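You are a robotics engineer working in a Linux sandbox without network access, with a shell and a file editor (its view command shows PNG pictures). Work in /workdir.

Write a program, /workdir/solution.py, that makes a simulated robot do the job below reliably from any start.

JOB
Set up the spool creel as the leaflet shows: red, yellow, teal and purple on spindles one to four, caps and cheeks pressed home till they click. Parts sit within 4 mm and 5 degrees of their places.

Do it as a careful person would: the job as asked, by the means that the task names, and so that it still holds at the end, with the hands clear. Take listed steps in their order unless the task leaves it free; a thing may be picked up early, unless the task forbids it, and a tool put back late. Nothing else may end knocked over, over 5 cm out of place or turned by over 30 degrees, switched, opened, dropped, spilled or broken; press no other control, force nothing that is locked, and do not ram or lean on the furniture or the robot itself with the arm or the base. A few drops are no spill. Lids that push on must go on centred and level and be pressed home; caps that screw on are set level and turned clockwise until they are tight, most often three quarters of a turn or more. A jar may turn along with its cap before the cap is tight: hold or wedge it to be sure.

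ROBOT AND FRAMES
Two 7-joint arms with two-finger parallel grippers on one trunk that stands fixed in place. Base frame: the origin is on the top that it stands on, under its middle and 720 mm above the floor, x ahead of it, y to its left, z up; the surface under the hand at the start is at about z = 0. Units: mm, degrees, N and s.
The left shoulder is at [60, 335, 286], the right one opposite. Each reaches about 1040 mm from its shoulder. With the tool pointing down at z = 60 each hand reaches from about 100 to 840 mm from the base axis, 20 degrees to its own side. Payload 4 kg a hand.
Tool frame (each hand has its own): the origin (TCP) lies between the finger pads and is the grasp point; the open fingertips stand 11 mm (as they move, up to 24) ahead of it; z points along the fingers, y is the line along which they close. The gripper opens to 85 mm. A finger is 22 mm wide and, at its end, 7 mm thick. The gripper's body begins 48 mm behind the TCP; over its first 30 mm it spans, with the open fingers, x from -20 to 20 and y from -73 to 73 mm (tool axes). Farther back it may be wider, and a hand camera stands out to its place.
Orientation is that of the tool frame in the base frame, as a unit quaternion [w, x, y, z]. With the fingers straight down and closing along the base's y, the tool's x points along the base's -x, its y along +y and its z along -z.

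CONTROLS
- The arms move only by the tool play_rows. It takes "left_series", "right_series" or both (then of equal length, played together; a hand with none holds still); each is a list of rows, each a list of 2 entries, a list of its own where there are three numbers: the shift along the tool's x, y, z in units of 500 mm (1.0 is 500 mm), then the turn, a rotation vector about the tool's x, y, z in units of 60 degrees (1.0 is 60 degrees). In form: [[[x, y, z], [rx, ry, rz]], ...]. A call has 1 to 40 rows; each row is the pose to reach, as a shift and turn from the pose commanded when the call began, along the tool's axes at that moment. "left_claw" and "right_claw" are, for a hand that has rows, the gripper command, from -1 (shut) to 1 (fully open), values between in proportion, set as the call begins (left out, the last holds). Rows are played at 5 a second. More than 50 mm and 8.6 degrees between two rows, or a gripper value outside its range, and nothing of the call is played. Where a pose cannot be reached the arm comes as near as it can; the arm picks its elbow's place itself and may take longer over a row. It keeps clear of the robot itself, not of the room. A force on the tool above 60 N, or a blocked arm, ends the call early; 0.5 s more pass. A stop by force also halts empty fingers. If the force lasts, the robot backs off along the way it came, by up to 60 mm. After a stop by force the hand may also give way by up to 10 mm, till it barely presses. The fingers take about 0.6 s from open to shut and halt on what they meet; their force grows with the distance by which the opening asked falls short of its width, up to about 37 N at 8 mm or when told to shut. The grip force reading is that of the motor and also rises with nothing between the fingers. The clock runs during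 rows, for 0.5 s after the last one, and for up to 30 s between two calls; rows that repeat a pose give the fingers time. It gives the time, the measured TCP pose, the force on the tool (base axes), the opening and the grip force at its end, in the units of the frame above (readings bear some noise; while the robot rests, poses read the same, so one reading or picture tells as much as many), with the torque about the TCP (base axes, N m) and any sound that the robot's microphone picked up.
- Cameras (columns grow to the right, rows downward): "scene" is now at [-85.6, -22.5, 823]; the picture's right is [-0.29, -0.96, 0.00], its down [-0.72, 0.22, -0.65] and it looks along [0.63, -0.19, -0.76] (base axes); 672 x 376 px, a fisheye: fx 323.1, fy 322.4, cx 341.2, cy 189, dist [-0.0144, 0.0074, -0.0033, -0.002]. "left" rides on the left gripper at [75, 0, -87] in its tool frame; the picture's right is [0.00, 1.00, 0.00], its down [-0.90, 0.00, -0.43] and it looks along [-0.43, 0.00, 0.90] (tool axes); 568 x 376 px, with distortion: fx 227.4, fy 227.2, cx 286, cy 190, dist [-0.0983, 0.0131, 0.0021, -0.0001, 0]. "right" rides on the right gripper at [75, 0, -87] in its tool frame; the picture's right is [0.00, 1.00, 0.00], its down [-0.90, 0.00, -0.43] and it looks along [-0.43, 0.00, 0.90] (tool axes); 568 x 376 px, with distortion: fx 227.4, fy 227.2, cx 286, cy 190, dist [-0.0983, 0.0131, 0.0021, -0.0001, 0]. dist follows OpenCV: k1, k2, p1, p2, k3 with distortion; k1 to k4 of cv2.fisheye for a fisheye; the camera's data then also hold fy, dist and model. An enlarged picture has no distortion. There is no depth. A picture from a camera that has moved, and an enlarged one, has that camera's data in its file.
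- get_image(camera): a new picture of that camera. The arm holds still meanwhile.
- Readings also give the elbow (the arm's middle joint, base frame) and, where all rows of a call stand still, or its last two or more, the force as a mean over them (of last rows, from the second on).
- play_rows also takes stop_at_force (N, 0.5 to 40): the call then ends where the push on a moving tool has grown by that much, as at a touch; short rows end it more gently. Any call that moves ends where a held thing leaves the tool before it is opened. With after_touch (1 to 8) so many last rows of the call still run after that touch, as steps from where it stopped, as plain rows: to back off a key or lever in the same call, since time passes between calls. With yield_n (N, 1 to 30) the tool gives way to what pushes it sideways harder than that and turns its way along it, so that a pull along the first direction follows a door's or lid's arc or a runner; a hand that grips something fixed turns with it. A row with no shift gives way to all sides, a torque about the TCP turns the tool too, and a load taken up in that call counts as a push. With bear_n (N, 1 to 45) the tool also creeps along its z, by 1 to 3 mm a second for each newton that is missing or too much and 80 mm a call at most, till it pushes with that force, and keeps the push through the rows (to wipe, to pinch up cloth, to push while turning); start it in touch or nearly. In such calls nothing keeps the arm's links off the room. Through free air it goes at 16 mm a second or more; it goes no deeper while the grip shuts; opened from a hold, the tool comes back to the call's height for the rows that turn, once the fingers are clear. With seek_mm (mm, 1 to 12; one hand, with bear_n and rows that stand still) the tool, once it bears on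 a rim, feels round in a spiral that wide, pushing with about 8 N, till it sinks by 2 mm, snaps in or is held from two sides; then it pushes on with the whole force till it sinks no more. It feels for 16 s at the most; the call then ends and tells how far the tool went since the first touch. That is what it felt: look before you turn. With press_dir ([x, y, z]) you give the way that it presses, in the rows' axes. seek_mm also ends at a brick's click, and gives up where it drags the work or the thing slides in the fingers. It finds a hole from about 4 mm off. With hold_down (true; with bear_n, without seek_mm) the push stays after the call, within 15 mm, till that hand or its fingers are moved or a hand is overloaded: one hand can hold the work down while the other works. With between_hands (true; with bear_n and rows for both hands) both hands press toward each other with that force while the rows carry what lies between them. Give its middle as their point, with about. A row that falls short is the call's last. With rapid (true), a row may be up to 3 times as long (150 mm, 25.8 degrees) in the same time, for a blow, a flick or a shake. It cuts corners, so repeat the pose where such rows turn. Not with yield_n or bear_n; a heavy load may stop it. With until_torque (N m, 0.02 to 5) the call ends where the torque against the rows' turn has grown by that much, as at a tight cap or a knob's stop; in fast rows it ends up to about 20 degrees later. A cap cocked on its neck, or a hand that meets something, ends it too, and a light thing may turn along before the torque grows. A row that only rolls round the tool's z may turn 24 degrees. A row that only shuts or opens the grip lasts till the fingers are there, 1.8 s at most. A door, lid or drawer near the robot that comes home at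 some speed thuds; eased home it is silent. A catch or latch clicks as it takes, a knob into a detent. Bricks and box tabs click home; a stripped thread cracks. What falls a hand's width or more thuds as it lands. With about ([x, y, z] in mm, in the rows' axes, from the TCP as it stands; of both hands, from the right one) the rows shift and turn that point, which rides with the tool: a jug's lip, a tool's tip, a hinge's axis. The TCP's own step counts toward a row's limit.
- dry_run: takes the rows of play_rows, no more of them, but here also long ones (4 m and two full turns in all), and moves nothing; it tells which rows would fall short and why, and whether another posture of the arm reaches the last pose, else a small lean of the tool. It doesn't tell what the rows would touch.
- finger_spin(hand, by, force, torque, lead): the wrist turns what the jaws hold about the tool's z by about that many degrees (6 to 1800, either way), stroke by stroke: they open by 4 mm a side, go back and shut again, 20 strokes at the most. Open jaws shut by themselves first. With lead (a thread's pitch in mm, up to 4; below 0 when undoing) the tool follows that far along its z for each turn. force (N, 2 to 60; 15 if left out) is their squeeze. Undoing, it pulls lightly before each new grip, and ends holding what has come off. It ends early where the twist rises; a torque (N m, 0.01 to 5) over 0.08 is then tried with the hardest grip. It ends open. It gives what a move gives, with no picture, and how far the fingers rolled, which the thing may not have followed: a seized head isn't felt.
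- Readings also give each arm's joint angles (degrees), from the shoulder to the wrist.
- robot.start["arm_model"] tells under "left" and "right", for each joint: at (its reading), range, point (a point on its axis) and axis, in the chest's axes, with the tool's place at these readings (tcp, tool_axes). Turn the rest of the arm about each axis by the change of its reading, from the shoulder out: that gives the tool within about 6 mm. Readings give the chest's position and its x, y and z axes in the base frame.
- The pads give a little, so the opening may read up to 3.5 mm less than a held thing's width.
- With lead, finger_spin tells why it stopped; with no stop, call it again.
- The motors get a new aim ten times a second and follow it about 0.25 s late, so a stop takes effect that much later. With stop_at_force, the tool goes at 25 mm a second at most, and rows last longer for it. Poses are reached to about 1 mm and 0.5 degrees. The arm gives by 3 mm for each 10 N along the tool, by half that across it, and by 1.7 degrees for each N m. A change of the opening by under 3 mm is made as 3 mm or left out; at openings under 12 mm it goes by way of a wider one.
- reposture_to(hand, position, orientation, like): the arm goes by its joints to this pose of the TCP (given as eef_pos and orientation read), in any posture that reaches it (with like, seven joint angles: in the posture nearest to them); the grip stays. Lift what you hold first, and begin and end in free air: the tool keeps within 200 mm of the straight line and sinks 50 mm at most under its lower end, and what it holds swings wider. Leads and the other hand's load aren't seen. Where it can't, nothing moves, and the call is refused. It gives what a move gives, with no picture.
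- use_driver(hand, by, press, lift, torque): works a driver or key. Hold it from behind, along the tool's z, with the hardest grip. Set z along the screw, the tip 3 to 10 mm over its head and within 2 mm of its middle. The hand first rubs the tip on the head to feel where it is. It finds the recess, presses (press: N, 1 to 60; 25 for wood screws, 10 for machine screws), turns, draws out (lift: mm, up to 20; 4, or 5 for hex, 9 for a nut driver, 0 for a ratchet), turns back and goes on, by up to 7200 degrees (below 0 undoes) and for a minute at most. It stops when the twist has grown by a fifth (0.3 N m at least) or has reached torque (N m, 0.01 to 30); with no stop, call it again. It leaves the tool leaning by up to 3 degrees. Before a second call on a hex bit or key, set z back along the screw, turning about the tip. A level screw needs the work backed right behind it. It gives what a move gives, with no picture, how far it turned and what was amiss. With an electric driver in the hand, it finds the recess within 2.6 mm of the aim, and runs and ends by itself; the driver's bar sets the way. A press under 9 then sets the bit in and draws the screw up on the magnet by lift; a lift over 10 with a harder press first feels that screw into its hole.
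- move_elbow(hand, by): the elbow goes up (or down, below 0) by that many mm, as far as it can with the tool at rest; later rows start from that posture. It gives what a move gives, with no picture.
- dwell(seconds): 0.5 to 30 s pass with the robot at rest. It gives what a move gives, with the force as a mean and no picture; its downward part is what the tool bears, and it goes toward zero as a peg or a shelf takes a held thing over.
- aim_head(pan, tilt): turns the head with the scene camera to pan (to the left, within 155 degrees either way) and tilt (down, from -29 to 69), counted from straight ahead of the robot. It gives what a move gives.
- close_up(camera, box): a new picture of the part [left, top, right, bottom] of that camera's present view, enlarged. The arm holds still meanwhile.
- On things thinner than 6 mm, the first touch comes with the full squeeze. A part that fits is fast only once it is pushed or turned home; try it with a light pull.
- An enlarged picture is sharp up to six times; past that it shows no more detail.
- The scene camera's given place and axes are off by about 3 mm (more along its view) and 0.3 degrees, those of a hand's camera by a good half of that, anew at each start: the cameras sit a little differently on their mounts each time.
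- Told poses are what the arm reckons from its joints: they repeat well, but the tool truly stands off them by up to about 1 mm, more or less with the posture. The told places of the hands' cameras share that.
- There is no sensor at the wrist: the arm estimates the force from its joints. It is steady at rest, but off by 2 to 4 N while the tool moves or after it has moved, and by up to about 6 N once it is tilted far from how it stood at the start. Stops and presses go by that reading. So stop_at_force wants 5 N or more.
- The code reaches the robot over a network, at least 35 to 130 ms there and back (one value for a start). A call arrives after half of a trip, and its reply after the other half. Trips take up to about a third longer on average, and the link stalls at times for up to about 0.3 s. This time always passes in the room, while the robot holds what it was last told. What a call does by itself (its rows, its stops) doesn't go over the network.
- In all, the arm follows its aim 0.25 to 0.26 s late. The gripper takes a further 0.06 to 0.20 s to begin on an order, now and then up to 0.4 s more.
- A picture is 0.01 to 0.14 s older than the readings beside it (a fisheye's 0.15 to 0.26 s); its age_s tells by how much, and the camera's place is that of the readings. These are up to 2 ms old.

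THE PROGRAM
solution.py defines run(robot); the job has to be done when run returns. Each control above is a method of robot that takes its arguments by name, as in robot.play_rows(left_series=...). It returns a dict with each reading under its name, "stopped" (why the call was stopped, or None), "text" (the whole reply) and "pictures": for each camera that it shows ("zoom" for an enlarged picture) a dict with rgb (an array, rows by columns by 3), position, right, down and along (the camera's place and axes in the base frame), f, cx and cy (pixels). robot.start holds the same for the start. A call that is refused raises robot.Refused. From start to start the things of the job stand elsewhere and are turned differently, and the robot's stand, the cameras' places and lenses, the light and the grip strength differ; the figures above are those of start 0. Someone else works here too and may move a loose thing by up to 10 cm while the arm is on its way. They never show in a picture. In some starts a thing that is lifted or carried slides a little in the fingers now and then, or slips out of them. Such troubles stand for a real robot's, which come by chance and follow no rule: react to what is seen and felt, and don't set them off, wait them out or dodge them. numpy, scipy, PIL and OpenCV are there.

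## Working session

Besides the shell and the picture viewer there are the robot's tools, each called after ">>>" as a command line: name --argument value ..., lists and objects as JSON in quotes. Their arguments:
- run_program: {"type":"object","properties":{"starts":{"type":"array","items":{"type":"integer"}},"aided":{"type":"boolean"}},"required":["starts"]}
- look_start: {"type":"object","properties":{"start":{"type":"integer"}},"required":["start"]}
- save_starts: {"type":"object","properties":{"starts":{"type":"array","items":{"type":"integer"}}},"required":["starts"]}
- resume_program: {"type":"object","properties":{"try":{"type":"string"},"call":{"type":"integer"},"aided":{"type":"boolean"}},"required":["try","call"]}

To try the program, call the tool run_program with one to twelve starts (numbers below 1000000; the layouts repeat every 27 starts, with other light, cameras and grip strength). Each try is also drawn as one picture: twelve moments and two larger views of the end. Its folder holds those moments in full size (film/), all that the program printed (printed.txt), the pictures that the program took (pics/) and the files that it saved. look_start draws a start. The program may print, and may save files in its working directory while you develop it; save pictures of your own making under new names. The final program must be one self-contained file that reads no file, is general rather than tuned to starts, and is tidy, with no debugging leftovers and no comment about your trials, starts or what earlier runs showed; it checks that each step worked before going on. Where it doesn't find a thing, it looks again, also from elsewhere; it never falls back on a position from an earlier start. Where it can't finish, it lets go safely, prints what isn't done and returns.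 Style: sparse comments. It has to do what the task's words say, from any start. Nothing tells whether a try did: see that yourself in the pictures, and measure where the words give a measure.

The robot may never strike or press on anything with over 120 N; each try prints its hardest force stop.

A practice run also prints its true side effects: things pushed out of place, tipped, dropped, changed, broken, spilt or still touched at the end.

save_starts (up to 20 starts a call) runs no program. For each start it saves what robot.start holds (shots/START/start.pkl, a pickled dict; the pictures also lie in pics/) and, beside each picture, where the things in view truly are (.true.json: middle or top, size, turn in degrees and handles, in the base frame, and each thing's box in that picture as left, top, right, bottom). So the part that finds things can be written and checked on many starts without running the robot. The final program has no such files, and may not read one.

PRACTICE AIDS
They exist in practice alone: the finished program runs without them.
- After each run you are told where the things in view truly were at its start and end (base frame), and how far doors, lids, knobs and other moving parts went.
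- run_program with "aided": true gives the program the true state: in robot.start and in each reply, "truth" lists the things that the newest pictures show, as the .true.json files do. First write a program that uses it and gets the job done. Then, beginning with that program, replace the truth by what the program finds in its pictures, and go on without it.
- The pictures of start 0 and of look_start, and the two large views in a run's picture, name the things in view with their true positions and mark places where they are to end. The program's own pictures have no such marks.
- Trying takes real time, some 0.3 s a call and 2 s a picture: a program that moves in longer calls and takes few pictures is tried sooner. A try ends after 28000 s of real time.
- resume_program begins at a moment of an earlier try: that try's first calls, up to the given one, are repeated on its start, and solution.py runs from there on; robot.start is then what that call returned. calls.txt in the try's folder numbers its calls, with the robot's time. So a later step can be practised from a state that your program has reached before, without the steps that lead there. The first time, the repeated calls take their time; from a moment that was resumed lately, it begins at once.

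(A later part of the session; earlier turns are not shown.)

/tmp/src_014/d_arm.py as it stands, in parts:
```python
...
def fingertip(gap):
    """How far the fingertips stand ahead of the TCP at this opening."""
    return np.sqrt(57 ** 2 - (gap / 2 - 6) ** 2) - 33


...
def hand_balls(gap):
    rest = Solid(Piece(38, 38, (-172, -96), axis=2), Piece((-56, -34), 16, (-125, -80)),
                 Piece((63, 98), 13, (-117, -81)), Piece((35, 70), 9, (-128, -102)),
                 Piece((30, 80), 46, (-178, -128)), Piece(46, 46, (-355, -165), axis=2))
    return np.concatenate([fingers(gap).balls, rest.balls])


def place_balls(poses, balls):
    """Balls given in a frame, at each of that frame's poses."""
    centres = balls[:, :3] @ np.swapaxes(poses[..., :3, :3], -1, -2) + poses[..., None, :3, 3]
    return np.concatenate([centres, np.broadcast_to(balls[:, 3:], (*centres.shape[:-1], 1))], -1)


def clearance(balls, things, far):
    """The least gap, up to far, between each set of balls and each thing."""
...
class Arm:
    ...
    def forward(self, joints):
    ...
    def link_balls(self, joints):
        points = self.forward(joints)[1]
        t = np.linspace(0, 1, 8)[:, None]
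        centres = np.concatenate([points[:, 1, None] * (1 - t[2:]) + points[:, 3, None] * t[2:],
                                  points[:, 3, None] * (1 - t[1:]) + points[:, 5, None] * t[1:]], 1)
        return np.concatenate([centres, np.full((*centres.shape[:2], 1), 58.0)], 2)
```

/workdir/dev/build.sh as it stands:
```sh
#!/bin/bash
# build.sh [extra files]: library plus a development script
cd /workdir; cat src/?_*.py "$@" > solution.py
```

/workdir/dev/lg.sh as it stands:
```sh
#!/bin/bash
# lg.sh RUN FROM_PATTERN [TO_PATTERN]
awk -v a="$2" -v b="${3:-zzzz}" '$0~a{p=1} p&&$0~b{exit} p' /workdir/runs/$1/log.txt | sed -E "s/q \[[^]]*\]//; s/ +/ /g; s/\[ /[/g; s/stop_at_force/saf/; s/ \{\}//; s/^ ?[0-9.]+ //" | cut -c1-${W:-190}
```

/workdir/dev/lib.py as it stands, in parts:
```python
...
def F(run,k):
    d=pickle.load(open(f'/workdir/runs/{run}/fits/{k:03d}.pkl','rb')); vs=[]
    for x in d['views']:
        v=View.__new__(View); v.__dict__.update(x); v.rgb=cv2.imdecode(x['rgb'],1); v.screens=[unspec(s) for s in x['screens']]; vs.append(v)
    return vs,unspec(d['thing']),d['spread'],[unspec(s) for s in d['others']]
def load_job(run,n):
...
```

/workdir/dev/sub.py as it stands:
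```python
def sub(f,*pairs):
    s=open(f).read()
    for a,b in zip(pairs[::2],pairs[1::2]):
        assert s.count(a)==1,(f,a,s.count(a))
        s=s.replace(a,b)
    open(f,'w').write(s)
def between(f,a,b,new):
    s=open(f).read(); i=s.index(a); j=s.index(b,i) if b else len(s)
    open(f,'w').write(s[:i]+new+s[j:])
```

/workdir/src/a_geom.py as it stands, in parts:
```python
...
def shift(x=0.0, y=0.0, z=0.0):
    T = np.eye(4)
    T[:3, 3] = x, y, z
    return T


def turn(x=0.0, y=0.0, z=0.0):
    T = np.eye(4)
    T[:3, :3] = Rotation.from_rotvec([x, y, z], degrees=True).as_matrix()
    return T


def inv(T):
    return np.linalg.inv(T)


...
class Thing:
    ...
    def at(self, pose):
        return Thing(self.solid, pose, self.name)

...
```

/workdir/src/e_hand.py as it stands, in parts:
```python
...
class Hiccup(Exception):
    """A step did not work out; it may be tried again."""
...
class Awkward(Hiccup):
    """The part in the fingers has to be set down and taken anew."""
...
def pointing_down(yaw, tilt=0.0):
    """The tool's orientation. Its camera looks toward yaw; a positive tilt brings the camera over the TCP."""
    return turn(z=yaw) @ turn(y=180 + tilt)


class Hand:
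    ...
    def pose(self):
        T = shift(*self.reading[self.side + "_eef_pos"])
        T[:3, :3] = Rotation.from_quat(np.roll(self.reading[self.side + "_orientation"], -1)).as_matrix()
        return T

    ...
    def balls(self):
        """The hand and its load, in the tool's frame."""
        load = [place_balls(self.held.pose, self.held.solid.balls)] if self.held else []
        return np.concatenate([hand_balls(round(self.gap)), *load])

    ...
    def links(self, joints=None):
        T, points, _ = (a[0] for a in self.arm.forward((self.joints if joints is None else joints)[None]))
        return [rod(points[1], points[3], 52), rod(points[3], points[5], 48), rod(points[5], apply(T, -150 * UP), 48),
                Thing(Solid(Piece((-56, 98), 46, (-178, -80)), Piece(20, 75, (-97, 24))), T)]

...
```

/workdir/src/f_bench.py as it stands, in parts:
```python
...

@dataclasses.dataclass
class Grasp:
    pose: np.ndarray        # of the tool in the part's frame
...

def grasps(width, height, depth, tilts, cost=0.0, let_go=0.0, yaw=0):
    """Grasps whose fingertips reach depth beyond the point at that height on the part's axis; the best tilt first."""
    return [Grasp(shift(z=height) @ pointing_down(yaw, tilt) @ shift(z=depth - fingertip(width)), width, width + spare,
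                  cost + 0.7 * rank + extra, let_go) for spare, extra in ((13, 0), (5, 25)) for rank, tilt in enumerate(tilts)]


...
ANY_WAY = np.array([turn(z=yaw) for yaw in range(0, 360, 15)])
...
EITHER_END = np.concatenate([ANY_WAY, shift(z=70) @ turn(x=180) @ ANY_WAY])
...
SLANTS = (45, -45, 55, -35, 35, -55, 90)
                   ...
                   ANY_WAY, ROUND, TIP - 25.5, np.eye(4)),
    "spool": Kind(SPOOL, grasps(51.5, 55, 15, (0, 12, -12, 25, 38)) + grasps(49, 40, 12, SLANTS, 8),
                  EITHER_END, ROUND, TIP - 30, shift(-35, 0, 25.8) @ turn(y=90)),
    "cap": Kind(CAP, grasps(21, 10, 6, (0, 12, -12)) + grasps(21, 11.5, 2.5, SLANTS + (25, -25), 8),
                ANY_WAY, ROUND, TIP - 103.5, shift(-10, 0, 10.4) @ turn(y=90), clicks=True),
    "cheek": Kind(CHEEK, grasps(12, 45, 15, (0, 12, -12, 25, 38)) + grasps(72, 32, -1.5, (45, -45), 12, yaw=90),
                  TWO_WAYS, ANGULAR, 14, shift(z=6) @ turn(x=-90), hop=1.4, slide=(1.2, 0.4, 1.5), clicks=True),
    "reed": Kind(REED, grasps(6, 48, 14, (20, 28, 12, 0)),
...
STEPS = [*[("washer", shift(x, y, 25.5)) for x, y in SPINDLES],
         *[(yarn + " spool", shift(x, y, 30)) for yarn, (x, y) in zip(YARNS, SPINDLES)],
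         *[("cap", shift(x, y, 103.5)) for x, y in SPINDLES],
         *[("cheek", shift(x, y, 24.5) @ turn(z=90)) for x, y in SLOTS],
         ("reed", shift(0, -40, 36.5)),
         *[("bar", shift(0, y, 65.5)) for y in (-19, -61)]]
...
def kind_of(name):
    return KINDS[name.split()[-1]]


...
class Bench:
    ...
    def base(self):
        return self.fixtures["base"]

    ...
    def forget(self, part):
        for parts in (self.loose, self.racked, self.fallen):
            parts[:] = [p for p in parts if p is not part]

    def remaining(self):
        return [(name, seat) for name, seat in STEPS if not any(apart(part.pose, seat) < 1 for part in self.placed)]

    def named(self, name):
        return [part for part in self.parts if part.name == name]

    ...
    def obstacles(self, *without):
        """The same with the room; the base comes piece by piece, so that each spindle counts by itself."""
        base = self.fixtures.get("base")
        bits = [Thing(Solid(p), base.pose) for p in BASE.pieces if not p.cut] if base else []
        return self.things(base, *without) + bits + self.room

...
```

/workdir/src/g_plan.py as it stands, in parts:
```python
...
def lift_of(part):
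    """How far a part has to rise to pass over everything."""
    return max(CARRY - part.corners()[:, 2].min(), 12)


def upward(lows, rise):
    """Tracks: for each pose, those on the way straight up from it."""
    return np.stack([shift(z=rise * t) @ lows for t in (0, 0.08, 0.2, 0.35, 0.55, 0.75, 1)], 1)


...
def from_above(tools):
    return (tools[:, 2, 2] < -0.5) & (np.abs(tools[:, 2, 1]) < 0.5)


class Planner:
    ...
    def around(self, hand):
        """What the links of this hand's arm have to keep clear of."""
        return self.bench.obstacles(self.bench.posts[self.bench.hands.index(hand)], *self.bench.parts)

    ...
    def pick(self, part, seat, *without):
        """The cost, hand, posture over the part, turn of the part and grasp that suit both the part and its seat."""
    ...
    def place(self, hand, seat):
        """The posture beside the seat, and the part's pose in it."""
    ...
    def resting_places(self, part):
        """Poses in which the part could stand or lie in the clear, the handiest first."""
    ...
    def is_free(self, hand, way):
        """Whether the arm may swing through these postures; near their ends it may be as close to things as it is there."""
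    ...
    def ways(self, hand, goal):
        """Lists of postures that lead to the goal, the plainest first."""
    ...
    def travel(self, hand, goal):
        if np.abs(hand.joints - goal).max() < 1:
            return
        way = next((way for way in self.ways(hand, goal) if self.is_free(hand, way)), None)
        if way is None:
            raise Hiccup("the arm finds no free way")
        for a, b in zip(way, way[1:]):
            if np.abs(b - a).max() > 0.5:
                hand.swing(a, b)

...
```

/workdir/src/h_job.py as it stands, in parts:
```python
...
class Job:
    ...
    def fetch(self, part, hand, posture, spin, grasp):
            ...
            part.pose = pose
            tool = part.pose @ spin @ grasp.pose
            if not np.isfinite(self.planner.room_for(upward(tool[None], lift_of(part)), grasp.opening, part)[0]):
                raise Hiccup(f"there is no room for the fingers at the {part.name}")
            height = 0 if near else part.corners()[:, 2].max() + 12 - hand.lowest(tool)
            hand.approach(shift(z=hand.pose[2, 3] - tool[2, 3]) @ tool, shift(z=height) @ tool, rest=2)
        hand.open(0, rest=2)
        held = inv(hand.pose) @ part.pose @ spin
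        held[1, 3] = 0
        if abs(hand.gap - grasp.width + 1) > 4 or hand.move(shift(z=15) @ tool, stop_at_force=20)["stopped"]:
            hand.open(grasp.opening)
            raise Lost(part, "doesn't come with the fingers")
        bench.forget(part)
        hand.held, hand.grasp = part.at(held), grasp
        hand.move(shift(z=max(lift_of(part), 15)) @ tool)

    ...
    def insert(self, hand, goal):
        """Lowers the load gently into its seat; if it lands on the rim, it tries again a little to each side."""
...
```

```bash
cd /workdir && grep -H 'slipped\|left the tool' runs/*/log.txt | cut -c1-260 | sed -E 's/q \[[^]]*\]//' ; ls runs | wc -l
```

```text
runs/011_start0/log.txt: 308.9 #161    play r fetch 7 {} [312.9  31.  171.1]  F [-0.8  0.6 -2.4] gap 42.0 0.0 {'stopped': 'stopped in row 5 (right hand): the held thing left the tool; the commanded pose is now the measured one', 'stoppe
runs/011_start0/log.txt: 308.9 #161 !! fetch Hiccup stopped in row 5 (right hand): the held thing left the tool; the commanded pose is now the measured one
runs/014_start3/log.txt: 729.9 #431    play l settle 3 {} [317.5  96.3 112.6]  F [-1.  -0.7  0.7] gap 0.0 21.6  STOP stopped in row 3 (left hand): the held thing left the tool; the commanded pose is now the measured one
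runs/014_start3/log.txt: 748.0 #443    play l fetch 2 {'left_claw': -1.0} [ 291.9 -290.8   50.8]  F [-1.4 -2.   0.9] gap 0.0 22.0  STOP stopped in row 2 (left hand): the held thing left the tool; the commanded pose is now the mea
runs/014_start3/log.txt: 758.6 #452    play l fetch 2 {'left_claw': -1.0} [ 292.5 -292.4   51. ]  F [ 0.1 -0.9  3.1] gap 0.0 21.6  STOP stopped in row 2 (left hand): the held thing left the tool; the commanded pose is now the mea
runs/014_start3/log.txt: 789.7 #479    play l fetch 2 {'left_claw': -1.0} [ 292.3 -294.4   50.9]  F [-0.7 -0.8 -0.5] gap 0.0 21.6  STOP stopped in row 2 (left hand): the held thing left the tool; the commanded pose is now the mea
runs/019_start8/log.txt: 479.6 #258    play r fetch 8 {} [136.5 224.7 117.4]  F [-0.5  1.   0.5] gap 0.0 25.6  STOP stopped in row 5 (right hand): the held thing left the tool; the commanded pose is now the measured one
runs/019_start8/log.txt: 479.6 #258 !! fetch Lost the cap slipped out of the fingers
runs/021_start10/log.txt: 244.9 #115    repo r swing 0 {} [378.8 108.6 257.4]  F [ 1.  -2.  -2.6] gap 0.0 23.3 {'heard': 'thud'} STOP stopped (right hand): the held thing left the tool; the commanded pose is now the measured one
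runs/021_start10/log.txt: 244.9 #115 !! aim Lost the washer slipped out of the fingers
runs/021_start13/log.txt: 500.8 #258    repo l travel 0 {} [398.3 104.  161.2]  F [-1.3 -1.1  1.1] gap 0.0 19.0 {'heard': 'thud'} STOP stopped (left hand): the held thing left the tool; the commanded pose is now the measured one
runs/021_start13/log.txt: 500.8 #258 !! aim Lost the cap slipped out of the fingers
runs/022_start10/log.txt: 375.6 #187    repo r swing 0 {} [451.  139.8 308.1]  F [ 2.8 -0.5  0.6] gap 0.0 21.3 {'heard': 'thud'} STOP stopped (right hand): the held thing left the tool; the commanded pose is now the measured one
runs/022_start10/log.txt: 375.6 #187 !! aim Lost the teal spool slipped out of the fingers
runs/022_start19/log.txt: 937.4 #455    play r fetch 8 {} [244.4 199.3 150.3]  F [-0.6  0.   0.5] gap 0.0 18.3  STOP stopped in row 4 (right hand): the held thing left the tool; the commanded pose is now the measured one
runs/022_start19/log.txt: 937.4 #455 !! fetch Lost the reed slipped out of the fingers
runs/024_start19/log.txt: 261.1 #136    repo l swing 0 {} [225.8 136.  180.8]  F [-1.8  4.4 -3.4] gap 0.0 18.6 {'heard': 'thud'} STOP stopped (left hand): the held thing left the tool; the commanded pose is now the measured one
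runs/024_start19/log.txt: 261.1 #136 !! set_aside Lost the washer slipped out of the fingers
runs/024_start19/log.txt: 630.5 #342    play r fetch 8 {} [376.3 273.6 145.3]  F [-0.2 -0.2  0.2] gap 0.0 18.4  STOP stopped in row 5 (right hand): the held thing left the tool; the commanded pose is now the measured one
runs/024_start19/log.txt: 630.5 #342 !! fetch Lost the teal spool slipped out of the fingers
runs/025_start27/log.txt:1437.0 #811    play l fetch 8 {} [358.9  82.2 165.7]  F [ 0.7  1.5 -0.9] gap 0.0 32.7 {'heard': 'thud'} STOP stopped in row 8 (left hand): the held thing left the tool; the commanded pose is now the measu
runs/025_start27/log.txt:1437.0 #811 !! fetch Lost the cap slipped out of the fingers
runs/025_start29/log.txt: 410.0 #194    play l fetch 8 {} [393.7 143.5 194.2]  F [ 0.5 -0.8 -1.4] gap 5.2 2.4 {'heard': 'thud'} STOP stopped in row 7 (left hand): the held thing left the tool; the commanded pose is now the measured one
runs/025_start29/log.txt: 410.0 #194 !! fetch Lost the yellow spool slipped out of the fingers
runs/025_start29/log.txt: 448.7 #208    play l fetch 8 {} [464.  206.7 107.3]  F [ 2.  -3.3 -1.8] gap 0.0 22.3  STOP stopped in row 4 (left hand): the held thing left the tool; the commanded pose is now the measured one
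runs/025_start29/log.txt: 448.7 #208 !! fetch Lost the yellow spool slipped out of the fingers
64
```

```bash
cd /workdir && W=230 dev/lg.sh 025_start29 'STEP yellow' | head -120
```

```text
#184 STEP yellow spool 
#184 TAKE yellow spool 
#184 pick 0.3s (np.float64(2.4), 'left', [32.0, 25.0, 0.0, 97.0, 3.0, 70.0, 12.0], 'spin', 135, 'tilt', 12, 'w', 51.5)
#184 FETCH yellow spool left 
#185 repo l travel 0 [390.6 138.6 198.5] F [-0.5 0. -0.8] gap 55.6 0.1 
#186 play l fetch 1 {'left_claw': 0.52} [390.6 138.7 198.5] F [-0.3 -0.1 -0.8] gap 64.8 0.1 
#187 take_stock 0.1s yel0.64@392,144,0 tea0.66@175,209,0 pur0.67@171,370,0 cap0.79@340,424,0 cap0.67@258,244,0 cap0.83@243,429,0 cap0.79@479,325,0
#188 fit 61 fetch* yellow spool share 0.94 moved [0.15 -0.1 -0.19 -0. 0. 0. ] at [392.62 144.44 -0.28] 0.0 err [0.62 -0.56 -0.28]
#189 play l approach 8 {'saf': 10} [392.4 143.6 101.3] F [1. -0.2 -1.5] gap 64.8 0.0 
#190 fit 62 fetch* yellow spool share 0.94 moved [0.04 -0.03 0.27 -0. 0. 0. ] at [392.66 144.41 -0.01] 0.0 err [0.66 -0.59 -0.01]
#191 play l approach 6 {'saf': 10} [393.2 143.4 60.4] F [0.3 -0.4 -1.1] gap 64.8 0.0 
#192 play l fetch 2 {'left_claw': -1.0} [393.8 143. 60.7] F [1. -0.2 -1.2] gap 49.6 28.5 
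#193 play l fetch 2 {'saf': 20} [392.9 144.6 74.6] F [0. -0.2 -2. ] gap 49.6 28.7 
#194 play l fetch 8 [393.7 143.5 194.2] F [0.5 -0.8 -1.4] gap 5.2 2.4 {'heard': 'thud'} STOP stopped in row 7 (left hand): the held thing left the tool; the commanded pose is now the measured one
#194 !! fetch Lost the yellow spool slipped out of the fingers
#194 RECOVER 
#194 HUNT yellow spool
#195 repo l travel 0 [391.9 122. 301.5] F [0.1 0.7 -0.6] gap 0.0 23.6 
#196 FIND_FALLEN left yellow spool 
#196 fit 63 ranked yellow spool share 0.93 moved [0.5 -0.68 -4.03 -6.84 -0. -0. ] at [429.24 174.51 25.3 ] 7.2 err [0.9 -0.69 1.3 ]
#196 fit 64 ranked yellow spool share 0.93 moved [2.97 -0.18 -3.04 -6.76 -0.45 -0. ] at [429.74 175.5 22.83] 39.3 err [1.44 0.26 -0.9 ]
#197 repo l travel 0 [461.8 209.6 158.3] F [1.3 -1.3 -0.8] gap 0.0 23.7 
#198 fit 65 ranked yellow spool share 0.95 moved [0.95 0.06 0.44 0.22 -0. 0. ] at [429.52 174.85 24.35] 34.9 err [1.28 -0.45 0.35]
#198 fit 66 ranked yellow spool share 0.94 moved [-1.35 -0.34 -0.6 0.15 0.35 0. ] at [429.52 174.83 24.18] 27.6 err [1.28 -0.47 0.24]
#198 fit 67 find_fallen yellow spool share 0.97 moved [0.02 -0.03 -0.01 0.01 0. 0. ] at [429.54 174.82 24.33] -136.1 err [1.3 -0.48 0.33]
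#198 TAKE yellow spool 
#198 pick 0.3s (np.float64(25.4), 'left', [-19.0, 57.0, -30.0, 73.0, -14.0, 94.0, 134.0], 'spin', 0, 'tilt', 35, 'w', 49)
#198 FETCH yellow spool left 
#199 repo l swing 0 [454. 192.7 148.6] F [0.1 -1.8 -1.1] gap 0.0 23.8 
#200 repo l swing 0 [461.4 206.5 175.2] F [0.5 -4.9 -2. ] gap 0.0 23.2 
#201 play l fetch 1 {'left_claw': 0.46} [461.4 206.4 175.3] F [0.6 -4.8 -2.1] gap 62.0 0.1 
#202 fit 68 fetch* yellow spool share 0.97 moved [0.25 0.23 -0.29 0.11 0. 0. ] at [429.15 174.82 24.1 ] -137.2 err [0.96 -0.53 0.1 ]
#203 play l approach 8 {'saf': 10} [463.2 206.6 80.9] F [2.4 -3.4 -0.4] gap 62.0 0.1 
#204 fit 69 fetch* yellow spool share 0.93 moved [0.03 -0.14 0.01 -0.04 0. 0. ] at [429.26 174.73 24.07] -137.3 err [1.05 -0.61 0.07]
#205 play l approach 6 {'saf': 10} [464.3 206.6 29. ] F [2.1 -3.2 -0.7] gap 62.0 0.1 
#206 play l fetch 2 {'left_claw': -1.0} [464.3 206.7 29.2] F [2.1 -3.2 -0.1] gap 50.8 28.7 
#207 play l fetch 2 {'saf': 20} [464.3 206.7 43.8] F [1.6 -3.7 -1.7] gap 50.8 28.6 
#208 play l fetch 8 [464. 206.7 107.3] F [2. -3.3 -1.8] gap 0.0 22.3 STOP stopped in row 4 (left hand): the held thing left the tool; the commanded pose is now the measured one
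#208 !! fetch Lost the yellow spool slipped out of the fingers
#208 RECOVER 
#209 play l rise 4 [463.9 206.8 160.7] F [2.5 -3.3 -0.4] gap 0.0 22.6 
#209 HUNT yellow spool
#210 repo l swing 0 [627.5 260.7 490. ] F [1. 0.3 -0.7] gap 0.0 22.5 
#211 repo l swing 0 [320.4 329. 1005.9] F [2.2 -1.7 -1.8] gap 0.0 22.4 
#212 repo r swing 0 [570.6 -86. 683.4] F [0.3 -0.9 -0.1] gap 0.0 22.1 
#213 repo r swing 0 [450.2 144.1 296.9] F [0.6 -1.1 -1.2] gap 0.0 22.7 
#214 FIND_FALLEN right yellow spool 
#214 fit 70 ranked yellow spool share 0.99 moved [1.17 4.04 0.57 -1.72 0. 0. ] at [409.35 161.96 24.63] -137.2 err [0.65 -0.85 0.63]
#214 fit 71 ranked yellow spool share 0.98 moved [4.92 4.11 0.6 -1.66 -0.49 0. ] at [409.33 162.04 20.88] 43.0 err [0.65 -0.8 -2.82]
#215 repo r swing 0 [388. 176.9 194.1] F [-0.1 -0.4 -1. ] gap 0.0 22.1 
#216 repo r swing 0 [426.3 145.2 143.3] F [-0.1 -0.2 -1.2] gap 0.0 22.5 
#217 fit 72 ranked yellow spool share 0.95 moved [1.12 -0.19 0.07 -0.15 0. 0. ] at [409.53 161.87 23.51] -136.9 err [0.77 -0.88 -0.49]
#217 fit 73 ranked yellow spool share 0.96 moved [-2.46 -0.2 0.15 -0.19 0.4 -0. ] at [409.56 161.98 23.34] 39.6 err [0.8 -0.77 -0.6 ]
#217 fit 74 find_fallen yellow spool share 0.94 moved [0.02 -0.03 0.07 -0.04 0. 0. ] at [409.6 161.89 23.5 ] -136.5 err [0.82 -0.84 -0.5 ]
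#217 TAKE yellow spool 
#217 pick 0.3s (np.float64(25.0), 'left', [-36.0, 73.0, -75.0, 79.0, 16.0, 89.0, 103.0], 'spin', 0, 'tilt', 35, 'w', 49)
#217 FETCH yellow spool left 
#218 repo r swing 0 [591.5 -29.9 576.9] F [-0.2 -0.6 -1. ] gap 0.0 22.5 
#219 repo r swing 0 [319.9 -328.9 1005.6] F [0.6 -1.6 0.7] gap 0.0 22.6 
#220 repo l swing 0 [578.9 257.2 721.8] F [0.5 1.2 -0.8] gap 0.0 22.8 
#221 repo l swing 0 [628.2 233. 421.9] F [1.1 -0.3 -1.5] gap 0.0 22.4 
#222 repo l swing 0 [435.7 199.6 181. ] F [2.1 -3.5 0.1] gap 0.0 22.3 
#223 play l fetch 1 {'left_claw': 0.46} [435.6 199.6 181.1] F [2. -3.6 0.1] gap 62.0 0.0 
#224 fit 75 fetch* yellow spool share 0.93 moved [-0.23 0.47 -0.83 0.15 0. 0. ] at [408.61 161.63 23.74] -136.3 err [-0.1 -1.18 -0.26]
#225 play l approach 8 {'saf': 10} [442.9 193.6 81.7] F [2.5 -4.9 -0.5] gap 62.0 0.1 
#226 fit 76 fetch* yellow spool share 0.93 moved [0.06 -0.16 0.09 0.01 0. 0. ] at [408.78 161.57 23.68] -136.3 err [0.08 -1.25 -0.32]
#227 play l approach 6 {'saf': 10} [442.8 194.2 28.9] F [2.5 -3.4 -0.7] gap 62.0 0.0 
#228 play l fetch 2 {'left_claw': -1.0} [442.9 194. 29. ] F [1.9 -3.4 1.9] gap 50.8 28.9 
#229 play l fetch 2 {'saf': 20} [443. 194.9 43.8] F [2.3 -3.9 -1.9] gap 50.8 28.8 
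#230 play l fetch 8 [443.4 194.1 168.6] F [2.6 -4.4 -1.4] gap 50.8 29.0 
#230 AIM left 
#231 repo l travel 0 [439.9 197.8 242.9] F [3. -3.6 -2. ] gap 50.8 28.9 
#231 DROP yellow spool [431.1 189.55 237.56]
#232 play l _travel2 3 {'left_claw': 0.67} [440. 197.9 242.7] F [3. -3.7 -1.3] gap 71.3 0.0 {'heard': 'thud'} 
#233 play l _travel2 4 {'left_claw': -1.0} [440. 197.9 242.6] F [3. -3.6 -1.4] gap 0.0 23.0 
#233 !! aim Lost the yellow spool was dropped
#233 RECOVER 
#233 HUNT yellow spool
#234 repo l swing 0 [610.6 217.3 467.4] F [0.5 -0.6 -0.5] gap 0.0 23.2 
#235 repo l swing 0 [558.8 248.6 742.2] F [2.7 -0.2 -1.9] gap 0.0 22.9 
#236 repo l swing 0 [319.9 328.8 1006. ] F [2.2 -1.3 -1.7] gap 0.0 22.5 
#237 repo r swing 0 [540.1 -40.4 668.8] F [0.3 -1.1 0.6] gap 0.0 22.1 
#238 repo r swing 0 [336.2 191.7 285. ] F [-0.6 -2.8 0.1] gap 0.0 21.7 
#239 FIND_FALLEN right yellow spool 
#239 fit 77 ranked yellow spool share 0.93 moved [0.97 -2.51 1.32 0.47 0. 0. ] at [349.3 135.3 24.83] -18.4 err [1.1 -0.61 0.83]
#239 fit 78 ranked yellow spool share 0.95 moved [2.6 -2.42 0.93 0.47 0.05 -0. ] at [349.64 135.09 23.2 ] -18.1 err [1.44 -0.82 -0.83]
#240 repo r swing 0 [333.7 165. 211.2] F [0.2 -1.4 -0.4] gap 0.0 22.9 
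#241 repo r swing 0 [329. 146.7 157.5] F [0. -0.8 -0.4] gap 0.0 22.5 
#242 fit 79 ranked yellow spool share 0.96 moved [0.82 -0.15 -0.14 0.03 0. 0. ] at [349.48 135.4 24.01] -18.6 err [1.29 -0.5 0.01]
#242 fit 80 ranked yellow spool share 0.96 moved [-0.73 -0.23 0.26 0.03 -0.08 0. ] at [349.46 135.39 23.93] 161.0 err [1.27 -0.5 -0.05]
#242 fit 81 find_fallen yellow spool share 0.98 moved [0.02 -0.03 0.03 0.14 0. 0. ] at [349.47 135.43 23.99] -18.7 err [1.3 -0.38 -0.01]
#242 TAKE yellow spool 
#242 pick 0.3s (np.float64(40.0), 'left', [3.0, 44.0, -45.0, 92.0, 14.0, 87.0, -33.0], 'spin', -180, 'tilt', 55, 'w', 49)
#242 FETCH yellow spool left 
#243 repo r swing 0 [571.6 -36.6 596.5] F [-0.7 -0.4 -0.2] gap 0.0 22.0 
#244 repo r swing 0 [319.5 -329.4 1005.5] F [0.3 0.8 -0.2] gap 0.0 22.7 
#245 repo l swing 0 [554.7 164.9 486.7] F [0.5 0.2 -0.3] gap 0.0 23.3 
#246 repo l swing 0 [319.3 145.7 178.2] F [2. -2. -2.] gap 0.0 23.3 
#247 play l fetch 1 {'left_claw': 0.46} [319.4 145.6 178.2] F [2. -1.9 -1.9] gap 61.6 0.0 
#248 fit 82 fetch* yellow spool share 0.98 moved [0.38 -0.2 0.32 0.06 -0. 0. ] at [349.25 135.68 23.63] 164.0 err [1.06 -0.18 -0.37]
#249 play l approach 8 {'saf': 10} [325.5 144.2 82.5] F [0.2 -1.4 -1.6] gap 61.6 0.1 
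#250 fit 83 fetch* yellow spool share 0.96 moved [-0.39 0.11 -0.18 -0.03 0. 0. ] at [349.38 135.53 24.02] -18.8 err [1.19 -0.35 0.02]
#251 play l approach 6 {'saf': 10} [326. 143.9 31.4] F [0.6 -1.7 -1.9] gap 61.6 0.0 
#252 play l fetch 2 {'left_claw': -1.0} [326.2 143.9 31.5] F [0.6 -1.7 -1.9] gap 50.8 28.9 
#253 play l fetch 2 {'saf': 20} [325.6 143.3 46.3] F [0.7 -2.8 -2.6] gap 50.8 28.7 
#254 play l fetch 8 [325. 144.2 171.1] F [0.6 -2.2 -4. ] gap 50.8 28.9 
#254 AIM left 
#254 !! aim Hiccup the arm finds no free way
#254 RECOVER 
#254 AIM left 
#254 !! aim Hiccup the arm finds no free way
#254 RECOVER 
#254 AIM left 
#254 !! aim Hiccup the arm finds no free way
#254 RECOVER 
#254 AIM left 
#254 !! aim Hiccup the arm finds no free way
#254 RECOVER 
#254 AIM left 
#254 !! aim Hiccup the arm finds no free way
```

```bash
cd /workdir && cat dev/mont.py dev/lib.py dev/resume.sh; for s in 27 28 30; do ls runs/025_start$s/film | tail -3; grep -E 'find_fallen' runs/025_start$s/log.txt | tail -2 | cut -c1-200; done
```

```text
import sys,cv2,numpy as np
def mont(files,out,cols=2,scale=1.0):
    ims=[cv2.imread(f) if isinstance(f,str) else f for f in files]
    ims=[cv2.resize(i,None,fx=scale,fy=scale,interpolation=cv2.INTER_AREA if scale<1 else cv2.INTER_CUBIC) for i in ims]
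    h=max(i.shape[0] for i in ims);w=max(i.shape[1] for i in ims)
    rows=(len(ims)+cols-1)//cols
    m=np.zeros((rows*h,cols*w,3),np.uint8)
    for k,i in enumerate(ims): m[k//cols*h:k//cols*h+i.shape[0],k%cols*w:k%cols*w+i.shape[1]]=i
    cv2.imwrite(out,m)
if __name__=='__main__': mont(sys.argv[4:],sys.argv[1],int(sys.argv[2]),float(sys.argv[3]))
import glob,pickle,os,sys,json,time
import numpy as np
np.set_printoptions(precision=2,suppress=True,linewidth=170)
for _f in sorted(glob.glob('/workdir/src/?_*.py')): exec(compile(open(_f).read(),_f,'exec'))
from mont import mont
def P(n,d): return pickle.load(open(f'/workdir/runs/{d}/{n}.pkl','rb'))
def draw(view,things,others=(),gamma=0.7,scale=1):
    im=(255*(view.rgb[...,::-1]/255.)**gamma).astype('u1').copy()
    im=cv2.resize(im,None,fx=scale,fy=scale,interpolation=cv2.INTER_CUBIC)
    for t in things:
        Pp,tn,out=t.solid.outline(apply(inv(t.pose),view.eye))
        seen=view.sees(apply(t.pose,Pp+.35*out),[*things,*others])
        for u in view.project(apply(t.pose,Pp[seen])):
            u=(u+.5)*scale-.5
            cv2.circle(im,(int(round(u[0]*16)),int(round(u[1]*16))),14,(255,255,0),-1,cv2.LINE_AA,4)
    return im
def show(T): return np.r_[T[:3,3],rotvec(T)]
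def V(n,d):
    v=View.__new__(View); v.__dict__.update(P(n,d))
    if d=='008_start0': v.centre=v.centre-.5
    if hasattr(v,'tool'): v.screens=[Thing(fingers(round(v.gap)),v.tool)]
    return v
def bundle(make,dims,free,groups,T0,prior=(1.5,1.5,1.5,.2,.2,.2),others=(),iters=6,first=(2,2,2,.3,.3,.7)):
    """fit dims and one pose per group of views"""
    dims=dict(dims); T0s=T0 if isinstance(T0,list) else [T0]*len(groups)
    poses=[fit(g,Thing(make(**dims),T),first,others)[0].pose for g,T in zip(groups,T0s)]
    n=len(free); prior=np.array(prior)
    for it in range(iters):
        S=make(**dims); A=np.eye(n+6*len(groups))*1e-1; b=np.zeros(len(A)); res=[]
        for gi,g in enumerate(groups):
            sl=slice(n+6*gi,n+6*gi+6); A[sl,sl]+=np.diag(prior**-2.); b[sl]-=show(inv(T0s[gi])@poses[gi])/prior**2
            for v in g:
                t=Trace(v,Thing(S,poses[gi]),others,np.array([1,1,1,0,0,0.]))
                if len(t.pixels)<4: continue
                off,w=t.nearest_edges(np.zeros(6),[1,.8,.6,.4,.3,.3,.3,.3][it]); w=w/(0.5**2+(0.15*t.scale)**2)
                Pp=t.P; own=np.argmin([np.abs(p.distance(Pp))+np.abs(np.sort(np.abs(np.abs(Pp-p.middle)-p.half),1)[:,1] if p.axis is None else 0)+(0 if p.drawn else 9) for p in S.pieces],0)
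                J=np.zeros((len(Pp),len(A))); J[:,sl]=t.slope
                for k,name in enumerate(free):
                    S2=make(**{**dims,name:dims[name]+.1})
                    m=np.array([p.middle for p in S.pieces])[own];h=np.array([p.half for p in S.pieces])[own]
                    m2=np.array([p.middle for p in S2.pieces])[own];h2=np.array([p.half for p in S2.pieces])[own]
                    J[:,k]=((v.project(apply(poses[gi],m2+(Pp-m)/h*h2))-t.pixels)*t.normals).sum(1)*10
                A+=J.T@(J*w[:,None]); b+=J.T@(off*w); res.append(np.sqrt(np.sum(w*(off/t.scale)**2)/w.sum()))
        x=np.linalg.solve(A,b)
        for k,name in enumerate(free): dims[name]+=x[k]
        poses=[T@shift(*x[n+6*i:n+6*i+3])@turn(*x[n+6*i+3:n+6*i+6]) for i,T in enumerate(poses)]
    sd=np.sqrt(np.diag(np.linalg.inv(A)))
    print({k:'%.2f+-%.2f'%(dims[k],sd[i]) for i,k in enumerate(free)},'rms',np.array(res))
    for T in poses: print('  ',show(T))
    return make(**dims),poses
def truth(s):
    out=[]
    for f in sorted(glob.glob(f'/workdir/shots/{s}/pics/*.true.json')):
        for t in json.load(open(f))['things']:
            if not any(o['name']==t['name'] and o['centre']==t['centre'] for o in out): out.append(t)
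    return out
SURV=(0,1,3,7,11,12,13,14,16,17,18,19)
def unspec(s):
    sol,pose,name=s
    if isinstance(sol,str): sol=globals()[sol]
    else: sol=Solid(*[Piece(*zip(m-h,m+h),axis=a,cut=c,drawn=d) for m,h,a,c,d in sol])
    return Thing(sol,pose,name)
def F(run,k):
    d=pickle.load(open(f'/workdir/runs/{run}/fits/{k:03d}.pkl','rb')); vs=[]
    for x in d['views']:
        v=View.__new__(View); v.__dict__.update(x); v.rgb=cv2.imdecode(x['rgb'],1); v.screens=[unspec(s) for s in x['screens']]; vs.append(v)
    return vs,unspec(d['thing']),d['spread'],[unspec(s) for s in d['others']]
def load_job(run,n):
    d=pickle.load(open(f'/workdir/runs/{run}/state/{n}.pkl','rb'))
    class R: pass
    r=R(); r.start={**d['start'],'pictures':{}}
    for s in ('left','right'):
        arm=Arm(r.start,s); T=arm.forward(PARKED[None])[0][0]
        r.start.update({s+'_eef_pos':T[:3,3],s+'_orientation':np.roll(Rotation.from_matrix(T[:3,:3]).as_quat(),1),s+'_joint angles':PARKED,s+'_finger_gap':30})
    job=Job(r); b=job.bench
    b.fixtures={k:unspec(t) for k,t in d['fixtures'].items()}; b.spots,b.unseen=d['spots'],d['unseen']
    for k in ('room','loose','racked','fallen','placed'): setattr(b,k,[unspec(t) for t in d.get(k,())])
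    return job
#!/bin/bash
# resume.sh RUN CALL [extra files]: dev build that begins with the state dumped at that call
cd /workdir; r=$1; n=$2; shift 2
python3 -c "
import base64,zlib
print('import base64, zlib; _STATE = pickle.loads(zlib.decompress(base64.b64decode(%r)))' % base64.b64encode(zlib.compress(open('runs/$r/state/$n.pkl','rb').read())))" > /tmp/state.py
dev/build.sh dev/log.py /tmp/state.py "$@"
09_1637s.png
10_2032s.png
11_2390s.png
2269.7 #1134   fit 321 find_fallen cheek share 0.88 moved [-0.09  0.1   0.2   0.04 -0.01 -0.13] at [ 335.85 -378.51   17.93] -103.7 err 
2380.0 #1168   fit 328 find_fallen cheek share 0.91 moved [ 0.17 -0.19  0.1   0.27  0.08  0.06] at [ 335.83 -378.92   17.17] -103.6 err 
09_474s.png
10_623s.png
11_759s.png
 731.5 #320   fit 142 find_fallen purple spool share 0.88 moved [ 0.02  0.06 -0.02  0.01 -0.    0.  ] at [344.06   7.89  24.1 ] 166.4 err [0.13 0.47 0.1 ]
 746.6 #325   fit 147 find_fallen purple spool share 0.96 moved [ 0.01  0.   -0.03  0.03 -0.    0.  ] at [344.     8.51  23.45] 164.4 err [ 0.11  1.25 -0.55]
09_428s.png
10_530s.png
11_629s.png
 595.9 #234   fit 105 find_fallen red spool share 0.82 moved [ 0.02 -0.7  -0.01  0.12  0.    0.  ] at [443.9  167.59  24.2 ] -89.1 err [-0.96  0.58  0.2 ]
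 614.0 #240   fit 110 find_fallen red spool share 0.86 moved [ 0.01  0.01 -0.07  0.06 -0.    0.  ] at [443.42 167.47  24.41] 91.6 err [-1.33  0.46  0.41]
```

```bash
cd /workdir && python3 dev/mont.py pics/m.png 3 0.9 runs/025_start27/fits/321.jpg runs/025_start27/fits/328.jpg runs/025_start28/fits/142.jpg runs/025_start28/fits/147.jpg runs/025_start30/fits/105.jpg runs/025_start30/fits/110.jpg
```

```text
(no output)
```

View /workdir/pics/m.png

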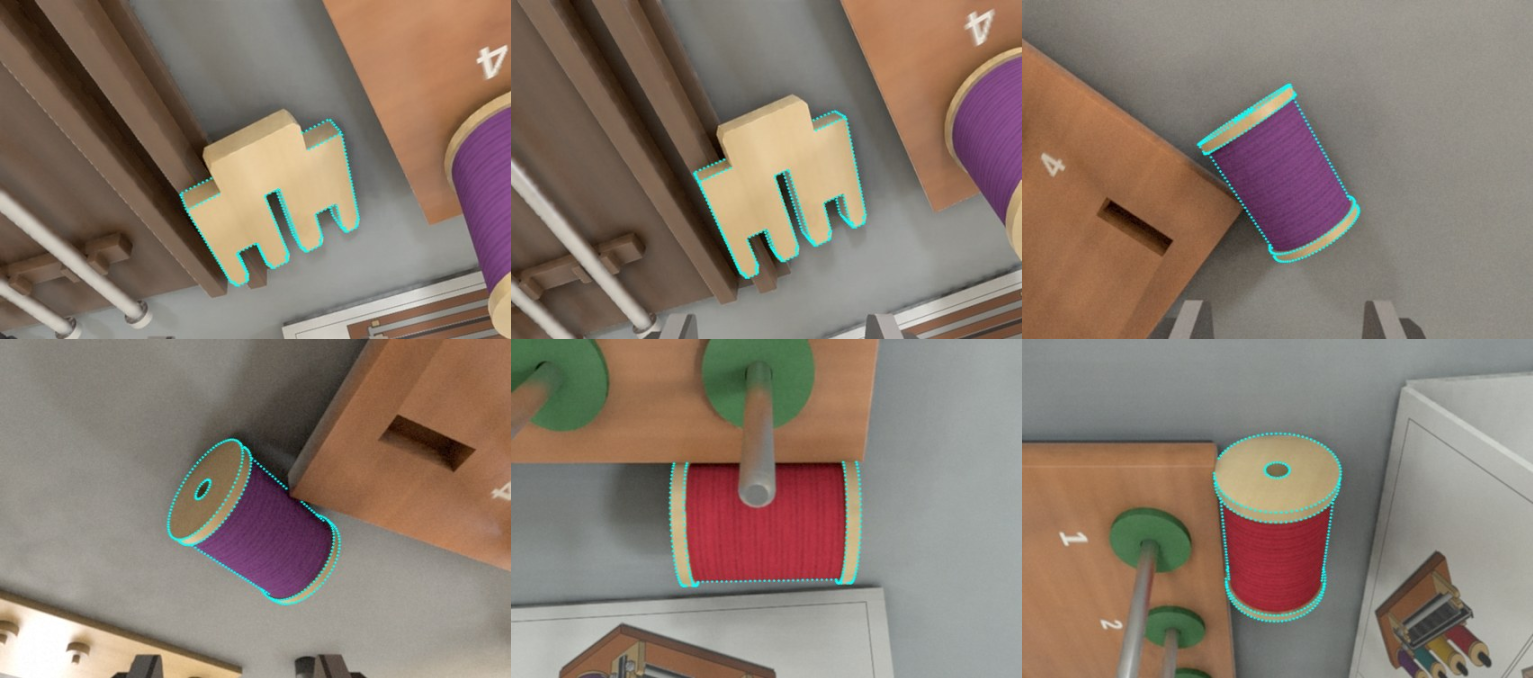

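```bash
cd /workdir && ls runs/025_start29/state runs/025_start27/state | tr '\n' ' '; cat > /tmp/t1.py <<'E'
from lib import *
job=load_job('025_start29',184); b=job.bench; pl=job.planner
part=b.named('yellow spool')[0]; b.forget(part)
vs,th,_,_=F('025_start29',83); part=th; b.fallen.append(part)
seat=b.base.pose@STEPS[5][1]
cost,hand,post,spin,g=pl.pick(part,seat); print(cost,hand.side,post)
def setq(h,q,gap):
    T=h.arm.forward(q[None])[0][0]; h.reading.update({h.side+'_eef_pos':T[:3,3],h.side+'_orientation':np.roll(Rotation.from_matrix(T[:3,:3]).as_quat(),1),h.side+'_joint angles':q,h.side+'_finger_gap':gap})
setq(hand,post,50.8); b.forget(part); hand.held=part.at(inv(g.pose)); hand.grasp=g
goal,_=pl.place(hand,seat); print(goal, hand.arm.forward(goal[None])[0][0])
other=[l for h in b.hands if h is not hand for l in h.links()]
for q in (post,goal):
    T=hand.arm.forward(q[None])[0]
    print(clearance(place_balls(T,hand.balls()),b.obstacles()+other,99)); print(clearance(hand.arm.link_balls(q[None]),pl.around(hand)+other,99))
t=time.time(); print([i for i,w in enumerate(pl.ways(hand,goal)) if pl.is_free(hand,w)],time.time()-t)
E
dev/py /tmp/t1.py; grep '#254 ' runs/025_start29/log.txt | head -3 | cut -c1-200
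```

```text
runs/025_start27/state: 0.pkl 108.pkl 131.pkl 154.pkl 175.pkl 220.pkl 270.pkl 293.pkl 325.pkl 82.pkl 855.pkl 891.pkl 924.pkl 946.pkl  runs/025_start29/state: 0.pkl 121.pkl 143.pkl 184.pkl 74.pkl 98.pkl 39.69276689978428 left [  2.68  44.16 -45.    92.05  13.59  87.28 -33.26]
[141.38  67.52  75.    95.36  -9.74  63.06 -91.09] [[  0.55   0.27   0.79 187.33]
 [  0.16  -0.96   0.22 -91.93]
 [  0.82  -0.    -0.57 171.43]
 [  0.     0.     0.     1.  ]]
[[76.99 99.   99.   99.   99.   99.   99.   99.   99.   99.   99.   99.   99.   99.   99.   99.   99.   99.   99.   99.   99.   99.   99.   99.   99.   99.   99.
  99.   99.   99.   99.   99.   99.   99.   99.   99.   99.   99.   99.   99.  ]]
[[99. 99. 99. 99. 99. 99. 99. 99. 99. 99. 99. 99. 99. 99. 99. 99. 99. 99. 99. 99. 99. 99. 99. 99. 99. 99. 99. 99.]]
[[99.   99.   99.   99.   99.   99.   99.   99.   99.   99.   99.   99.   99.   99.   85.92 99.   99.   99.   96.12 95.82 99.   68.92 99.   86.68 26.   18.37 74.94
  87.86 26.29 18.   76.06 99.   76.45 99.   99.   99.   93.6  99.   99.   99.  ]]
[[99.   99.   99.   99.   99.   99.   99.   99.   99.   99.   99.   99.   99.   99.   99.   99.   99.   99.   99.   99.   25.94 99.   99.   99.   81.54 99.   99.
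  99.  ]]
[] 1.1042652130126953
 567.5 #254    play l fetch 8 {} [325.  144.2 171.1] q [  3  46 -45  91  14  87 -33] F [ 0.6 -2.2 -4. ] gap 50.8 28.9  
 567.5 #254 AIM left 
 567.5 #254 !! aim Hiccup the arm finds no free way
```

```bash
cd /workdir && python3 - <<'E'
import sys; sys.path.insert(0,'dev')
from sub import *
between('src/f_bench.py','def grasps(','@dataclasses.dataclass\nclass Kind','''def grasps(width, height, depth, tilts, cost=0.0, let_go=0.0, turned=np.eye(4)):
    """Grasps whose fingertips reach depth beyond the point at that height on the part's axis; the best tilt first."""
    poses = [shift(z=height) @ turned @ pointing_down(0, tilt) @ shift(z=depth - fingertip(width)) for tilt in tilts]
    return [Grasp(pose, width, width + spare, cost + 0.7 * rank + extra, let_go)
            for spare, extra in ((13, 0), (5, 25)) for rank, pose in enumerate(poses)]


def by_the_ends(width, height, depth):
    """Grasps for a part that has fallen over, which close along its axis."""
    return [grasp for roll in (90, -90) for grasp in grasps(width, height, depth, (0,), 15, turned=turn(x=roll))]


''')
sub('src/f_bench.py','''grasps(49, 40, 12, SLANTS, 8),
                  EITHER_END''','''grasps(49, 40, 12, SLANTS, 8)
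                  + by_the_ends(70, 35, 8), EITHER_END''',
'''SLANTS + (25, -25), 8),
                ANY_WAY''','''SLANTS + (25, -25), 8)
                + by_the_ends(19.8, 9.9, 5), ANY_WAY''',
'''grasps(12, 45, 15, (0, 12, -12, 25, 38)) + grasps(72, 32, -1.5, (45, -45), 12, yaw=90),
''','''grasps(12, 45, 15, (0, 12, -12, 25, 38)) + grasps(72, 32, -1.5, (45, -45), 12, turned=turn(z=90))
                  + [grasp for width, height in ((72, 28), (40, -13))
                     for grasp in grasps(width, height, 3, (90, -90), 15, turned=turn(z=90))] + by_the_ends(71.3, 22.6, 3),
''')
sub('src/h_job.py','held[1, 3] = 0','held[1, 3] = inv(grasp.pose)[1, 3]')
sub('src/g_plan.py','raise Hiccup("the arm finds no free way")','raise Awkward("the arm finds no free way")')
E
cat > /tmp/t2.py <<'E'
from lib import *
def plan(job,part,seat):
    pl=job.planner; t=time.time()
    c,*p=pl.pick(part,seat)
    if np.isfinite(c): return 'direct %.0f w%s'%(c,p[3].width)
    for i,rest in enumerate(pl.resting_places(part)):
        c,*p=pl.pick(part,rest)
        if np.isfinite(c):
            c2=pl.pick(part.at(rest),seat,part)[0]
            if np.isfinite(c2): return 'relay %d %.0f w%s then %.0f (%.1fs)'%(i,c,p[3].width,c2,time.time()-t)
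    return 'NONE (%.1fs)'%(time.time()-t)
if __name__=='__main__':
  for run,k in (('025_start27',321),('025_start28',142),('025_start30',105)):
    n=max(int(os.path.basename(f)[:-4]) for f in glob.glob(f'/workdir/runs/{run}/state/*'))
    job=load_job(run,n); b=job.bench
    vs,part,_,_=F(run,k); b.forget(b.named(part.name)[0]); b.fallen.append(part)
    print(run,part.name,plan(job,part,b.base.pose@b.remaining()[0][1]))
E
dev/py /tmp/t2.py
```

```text
025_start27 cheek NONE (2.7s)
025_start28 purple spool relay 8 16 w70 then 16 (2.0s)
025_start30 red spool relay 8 24 w70 then 12 (1.9s)
```

```bash
cd /workdir && cat > /tmp/t3.py <<'E'
from lib import *
run,k='025_start27',321
job=load_job(run,946); b=job.bench; pl=job.planner
vs,part,_,_=F(run,k); b.forget(b.named(part.name)[0]); b.fallen.append(part)
print(part.pose, inv(b.fixtures['rack'].pose)@part.pose)
kind=kind_of('cheek'); obs=b.obstacles(part)
for g in kind.grasps:
    for T in kind.turns[from_above(part.pose@kind.turns@g.pose)]:
        ups=upward((part.pose@T@g.pose)[None],lift_of(part))
        gaps=clearance(place_balls(ups,hand_balls(round(min(g.opening,85)))),obs,18)[0]
        print(g.width,g.opening,g.cost,[(obs[i].name or i,round(gaps[i],1)) for i in np.flatnonzero(gaps<3)])
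print(len(pl.resting_places(part)))
E
dev/py /tmp/t3.py
```

```text
[[  -0.22   -0.08    0.97  335.65]
 [  -0.91   -0.34   -0.23 -378.52]
 [   0.35   -0.94    0.01   18.05]
 [   0.      0.      0.      1.  ]] [[ -0.09  -0.02   1.    29.48]
 [ -0.93  -0.35  -0.09 141.17]
 [  0.35  -0.94   0.01  18.05]
 [  0.     0.     0.     1.  ]]
72 85 12.0 [('leaflet', np.float64(-60.0)), (np.int64(31), np.float64(-2.1))]
72 85 12.7 [('leaflet', np.float64(-60.0)), (np.int64(31), np.float64(-2.1))]
72 77 37.0 [('leaflet', np.float64(-60.0)), (np.int64(31), np.float64(-2.7))]
72 77 37.7 [('leaflet', np.float64(-60.0)), (np.int64(31), np.float64(-2.7))]
72 85 15.0 [('purple spool', np.float64(-21.6)), ('cap', np.float64(-7.6)), (np.int64(22), np.float64(0.2)), (np.int64(26), np.float64(-1.9)), (np.int64(30), np.float64(-0.2)), (np.int64(31), np.float64(2.5))]
72 85 15.7 [('purple spool', np.float64(-21.6)), ('cap', np.float64(-7.6)), (np.int64(22), np.float64(0.2)), (np.int64(26), np.float64(-1.9)), (np.int64(30), np.float64(-0.2)), (np.int64(31), np.float64(2.5))]
72 77 40.0 [('washer', np.float64(2.5)), ('purple spool', np.float64(-20.9)), ('cap', np.float64(-6.9)), (np.int64(26), np.float64(-1.4)), (np.int64(30), np.float64(1.1)), (np.int64(31), np.float64(1.0))]
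72 77 40.7 [('washer', np.float64(2.5)), ('purple spool', np.float64(-20.9)), ('cap', np.float64(-6.9)), (np.int64(26), np.float64(-1.4)), (np.int64(30), np.float64(1.1)), (np.int64(31), np.float64(1.0))]
40 53 15.0 [('purple spool', np.float64(-16.2)), ('cap', np.float64(-4.1)), (np.int64(26), np.float64(2.3))]
40 53 15.7 [('purple spool', np.float64(-16.2)), ('cap', np.float64(-4.1)), (np.int64(26), np.float64(2.3))]
40 45 40.0 [('purple spool', np.float64(-15.4)), ('cap', np.float64(-1.7))]
40 45 40.7 [('purple spool', np.float64(-15.4)), ('cap', np.float64(-1.7))]
71.3 84.3 15.0 [('purple spool', np.float64(-20.7)), ('cap', np.float64(-7.9)), (np.int64(26), np.float64(-1.5)), (np.int64(30), np.float64(0.1))]
71.3 76.3 40.0 [('purple spool', np.float64(-20.7)), ('cap', np.float64(-7.9)), (np.int64(26), np.float64(-1.5)), (np.int64(30), np.float64(0.1))]
71.3 84.3 15.0 [('purple spool', np.float64(-11.7)), ('cap', np.float64(-7.9)), (np.int64(26), np.float64(0.8)), (np.int64(30), np.float64(0.8))]
71.3 76.3 40.0 [('purple spool', np.float64(-11.7)), ('cap', np.float64(-7.9)), (np.int64(26), np.float64(0.8)), (np.int64(30), np.float64(0.8))]
64
```

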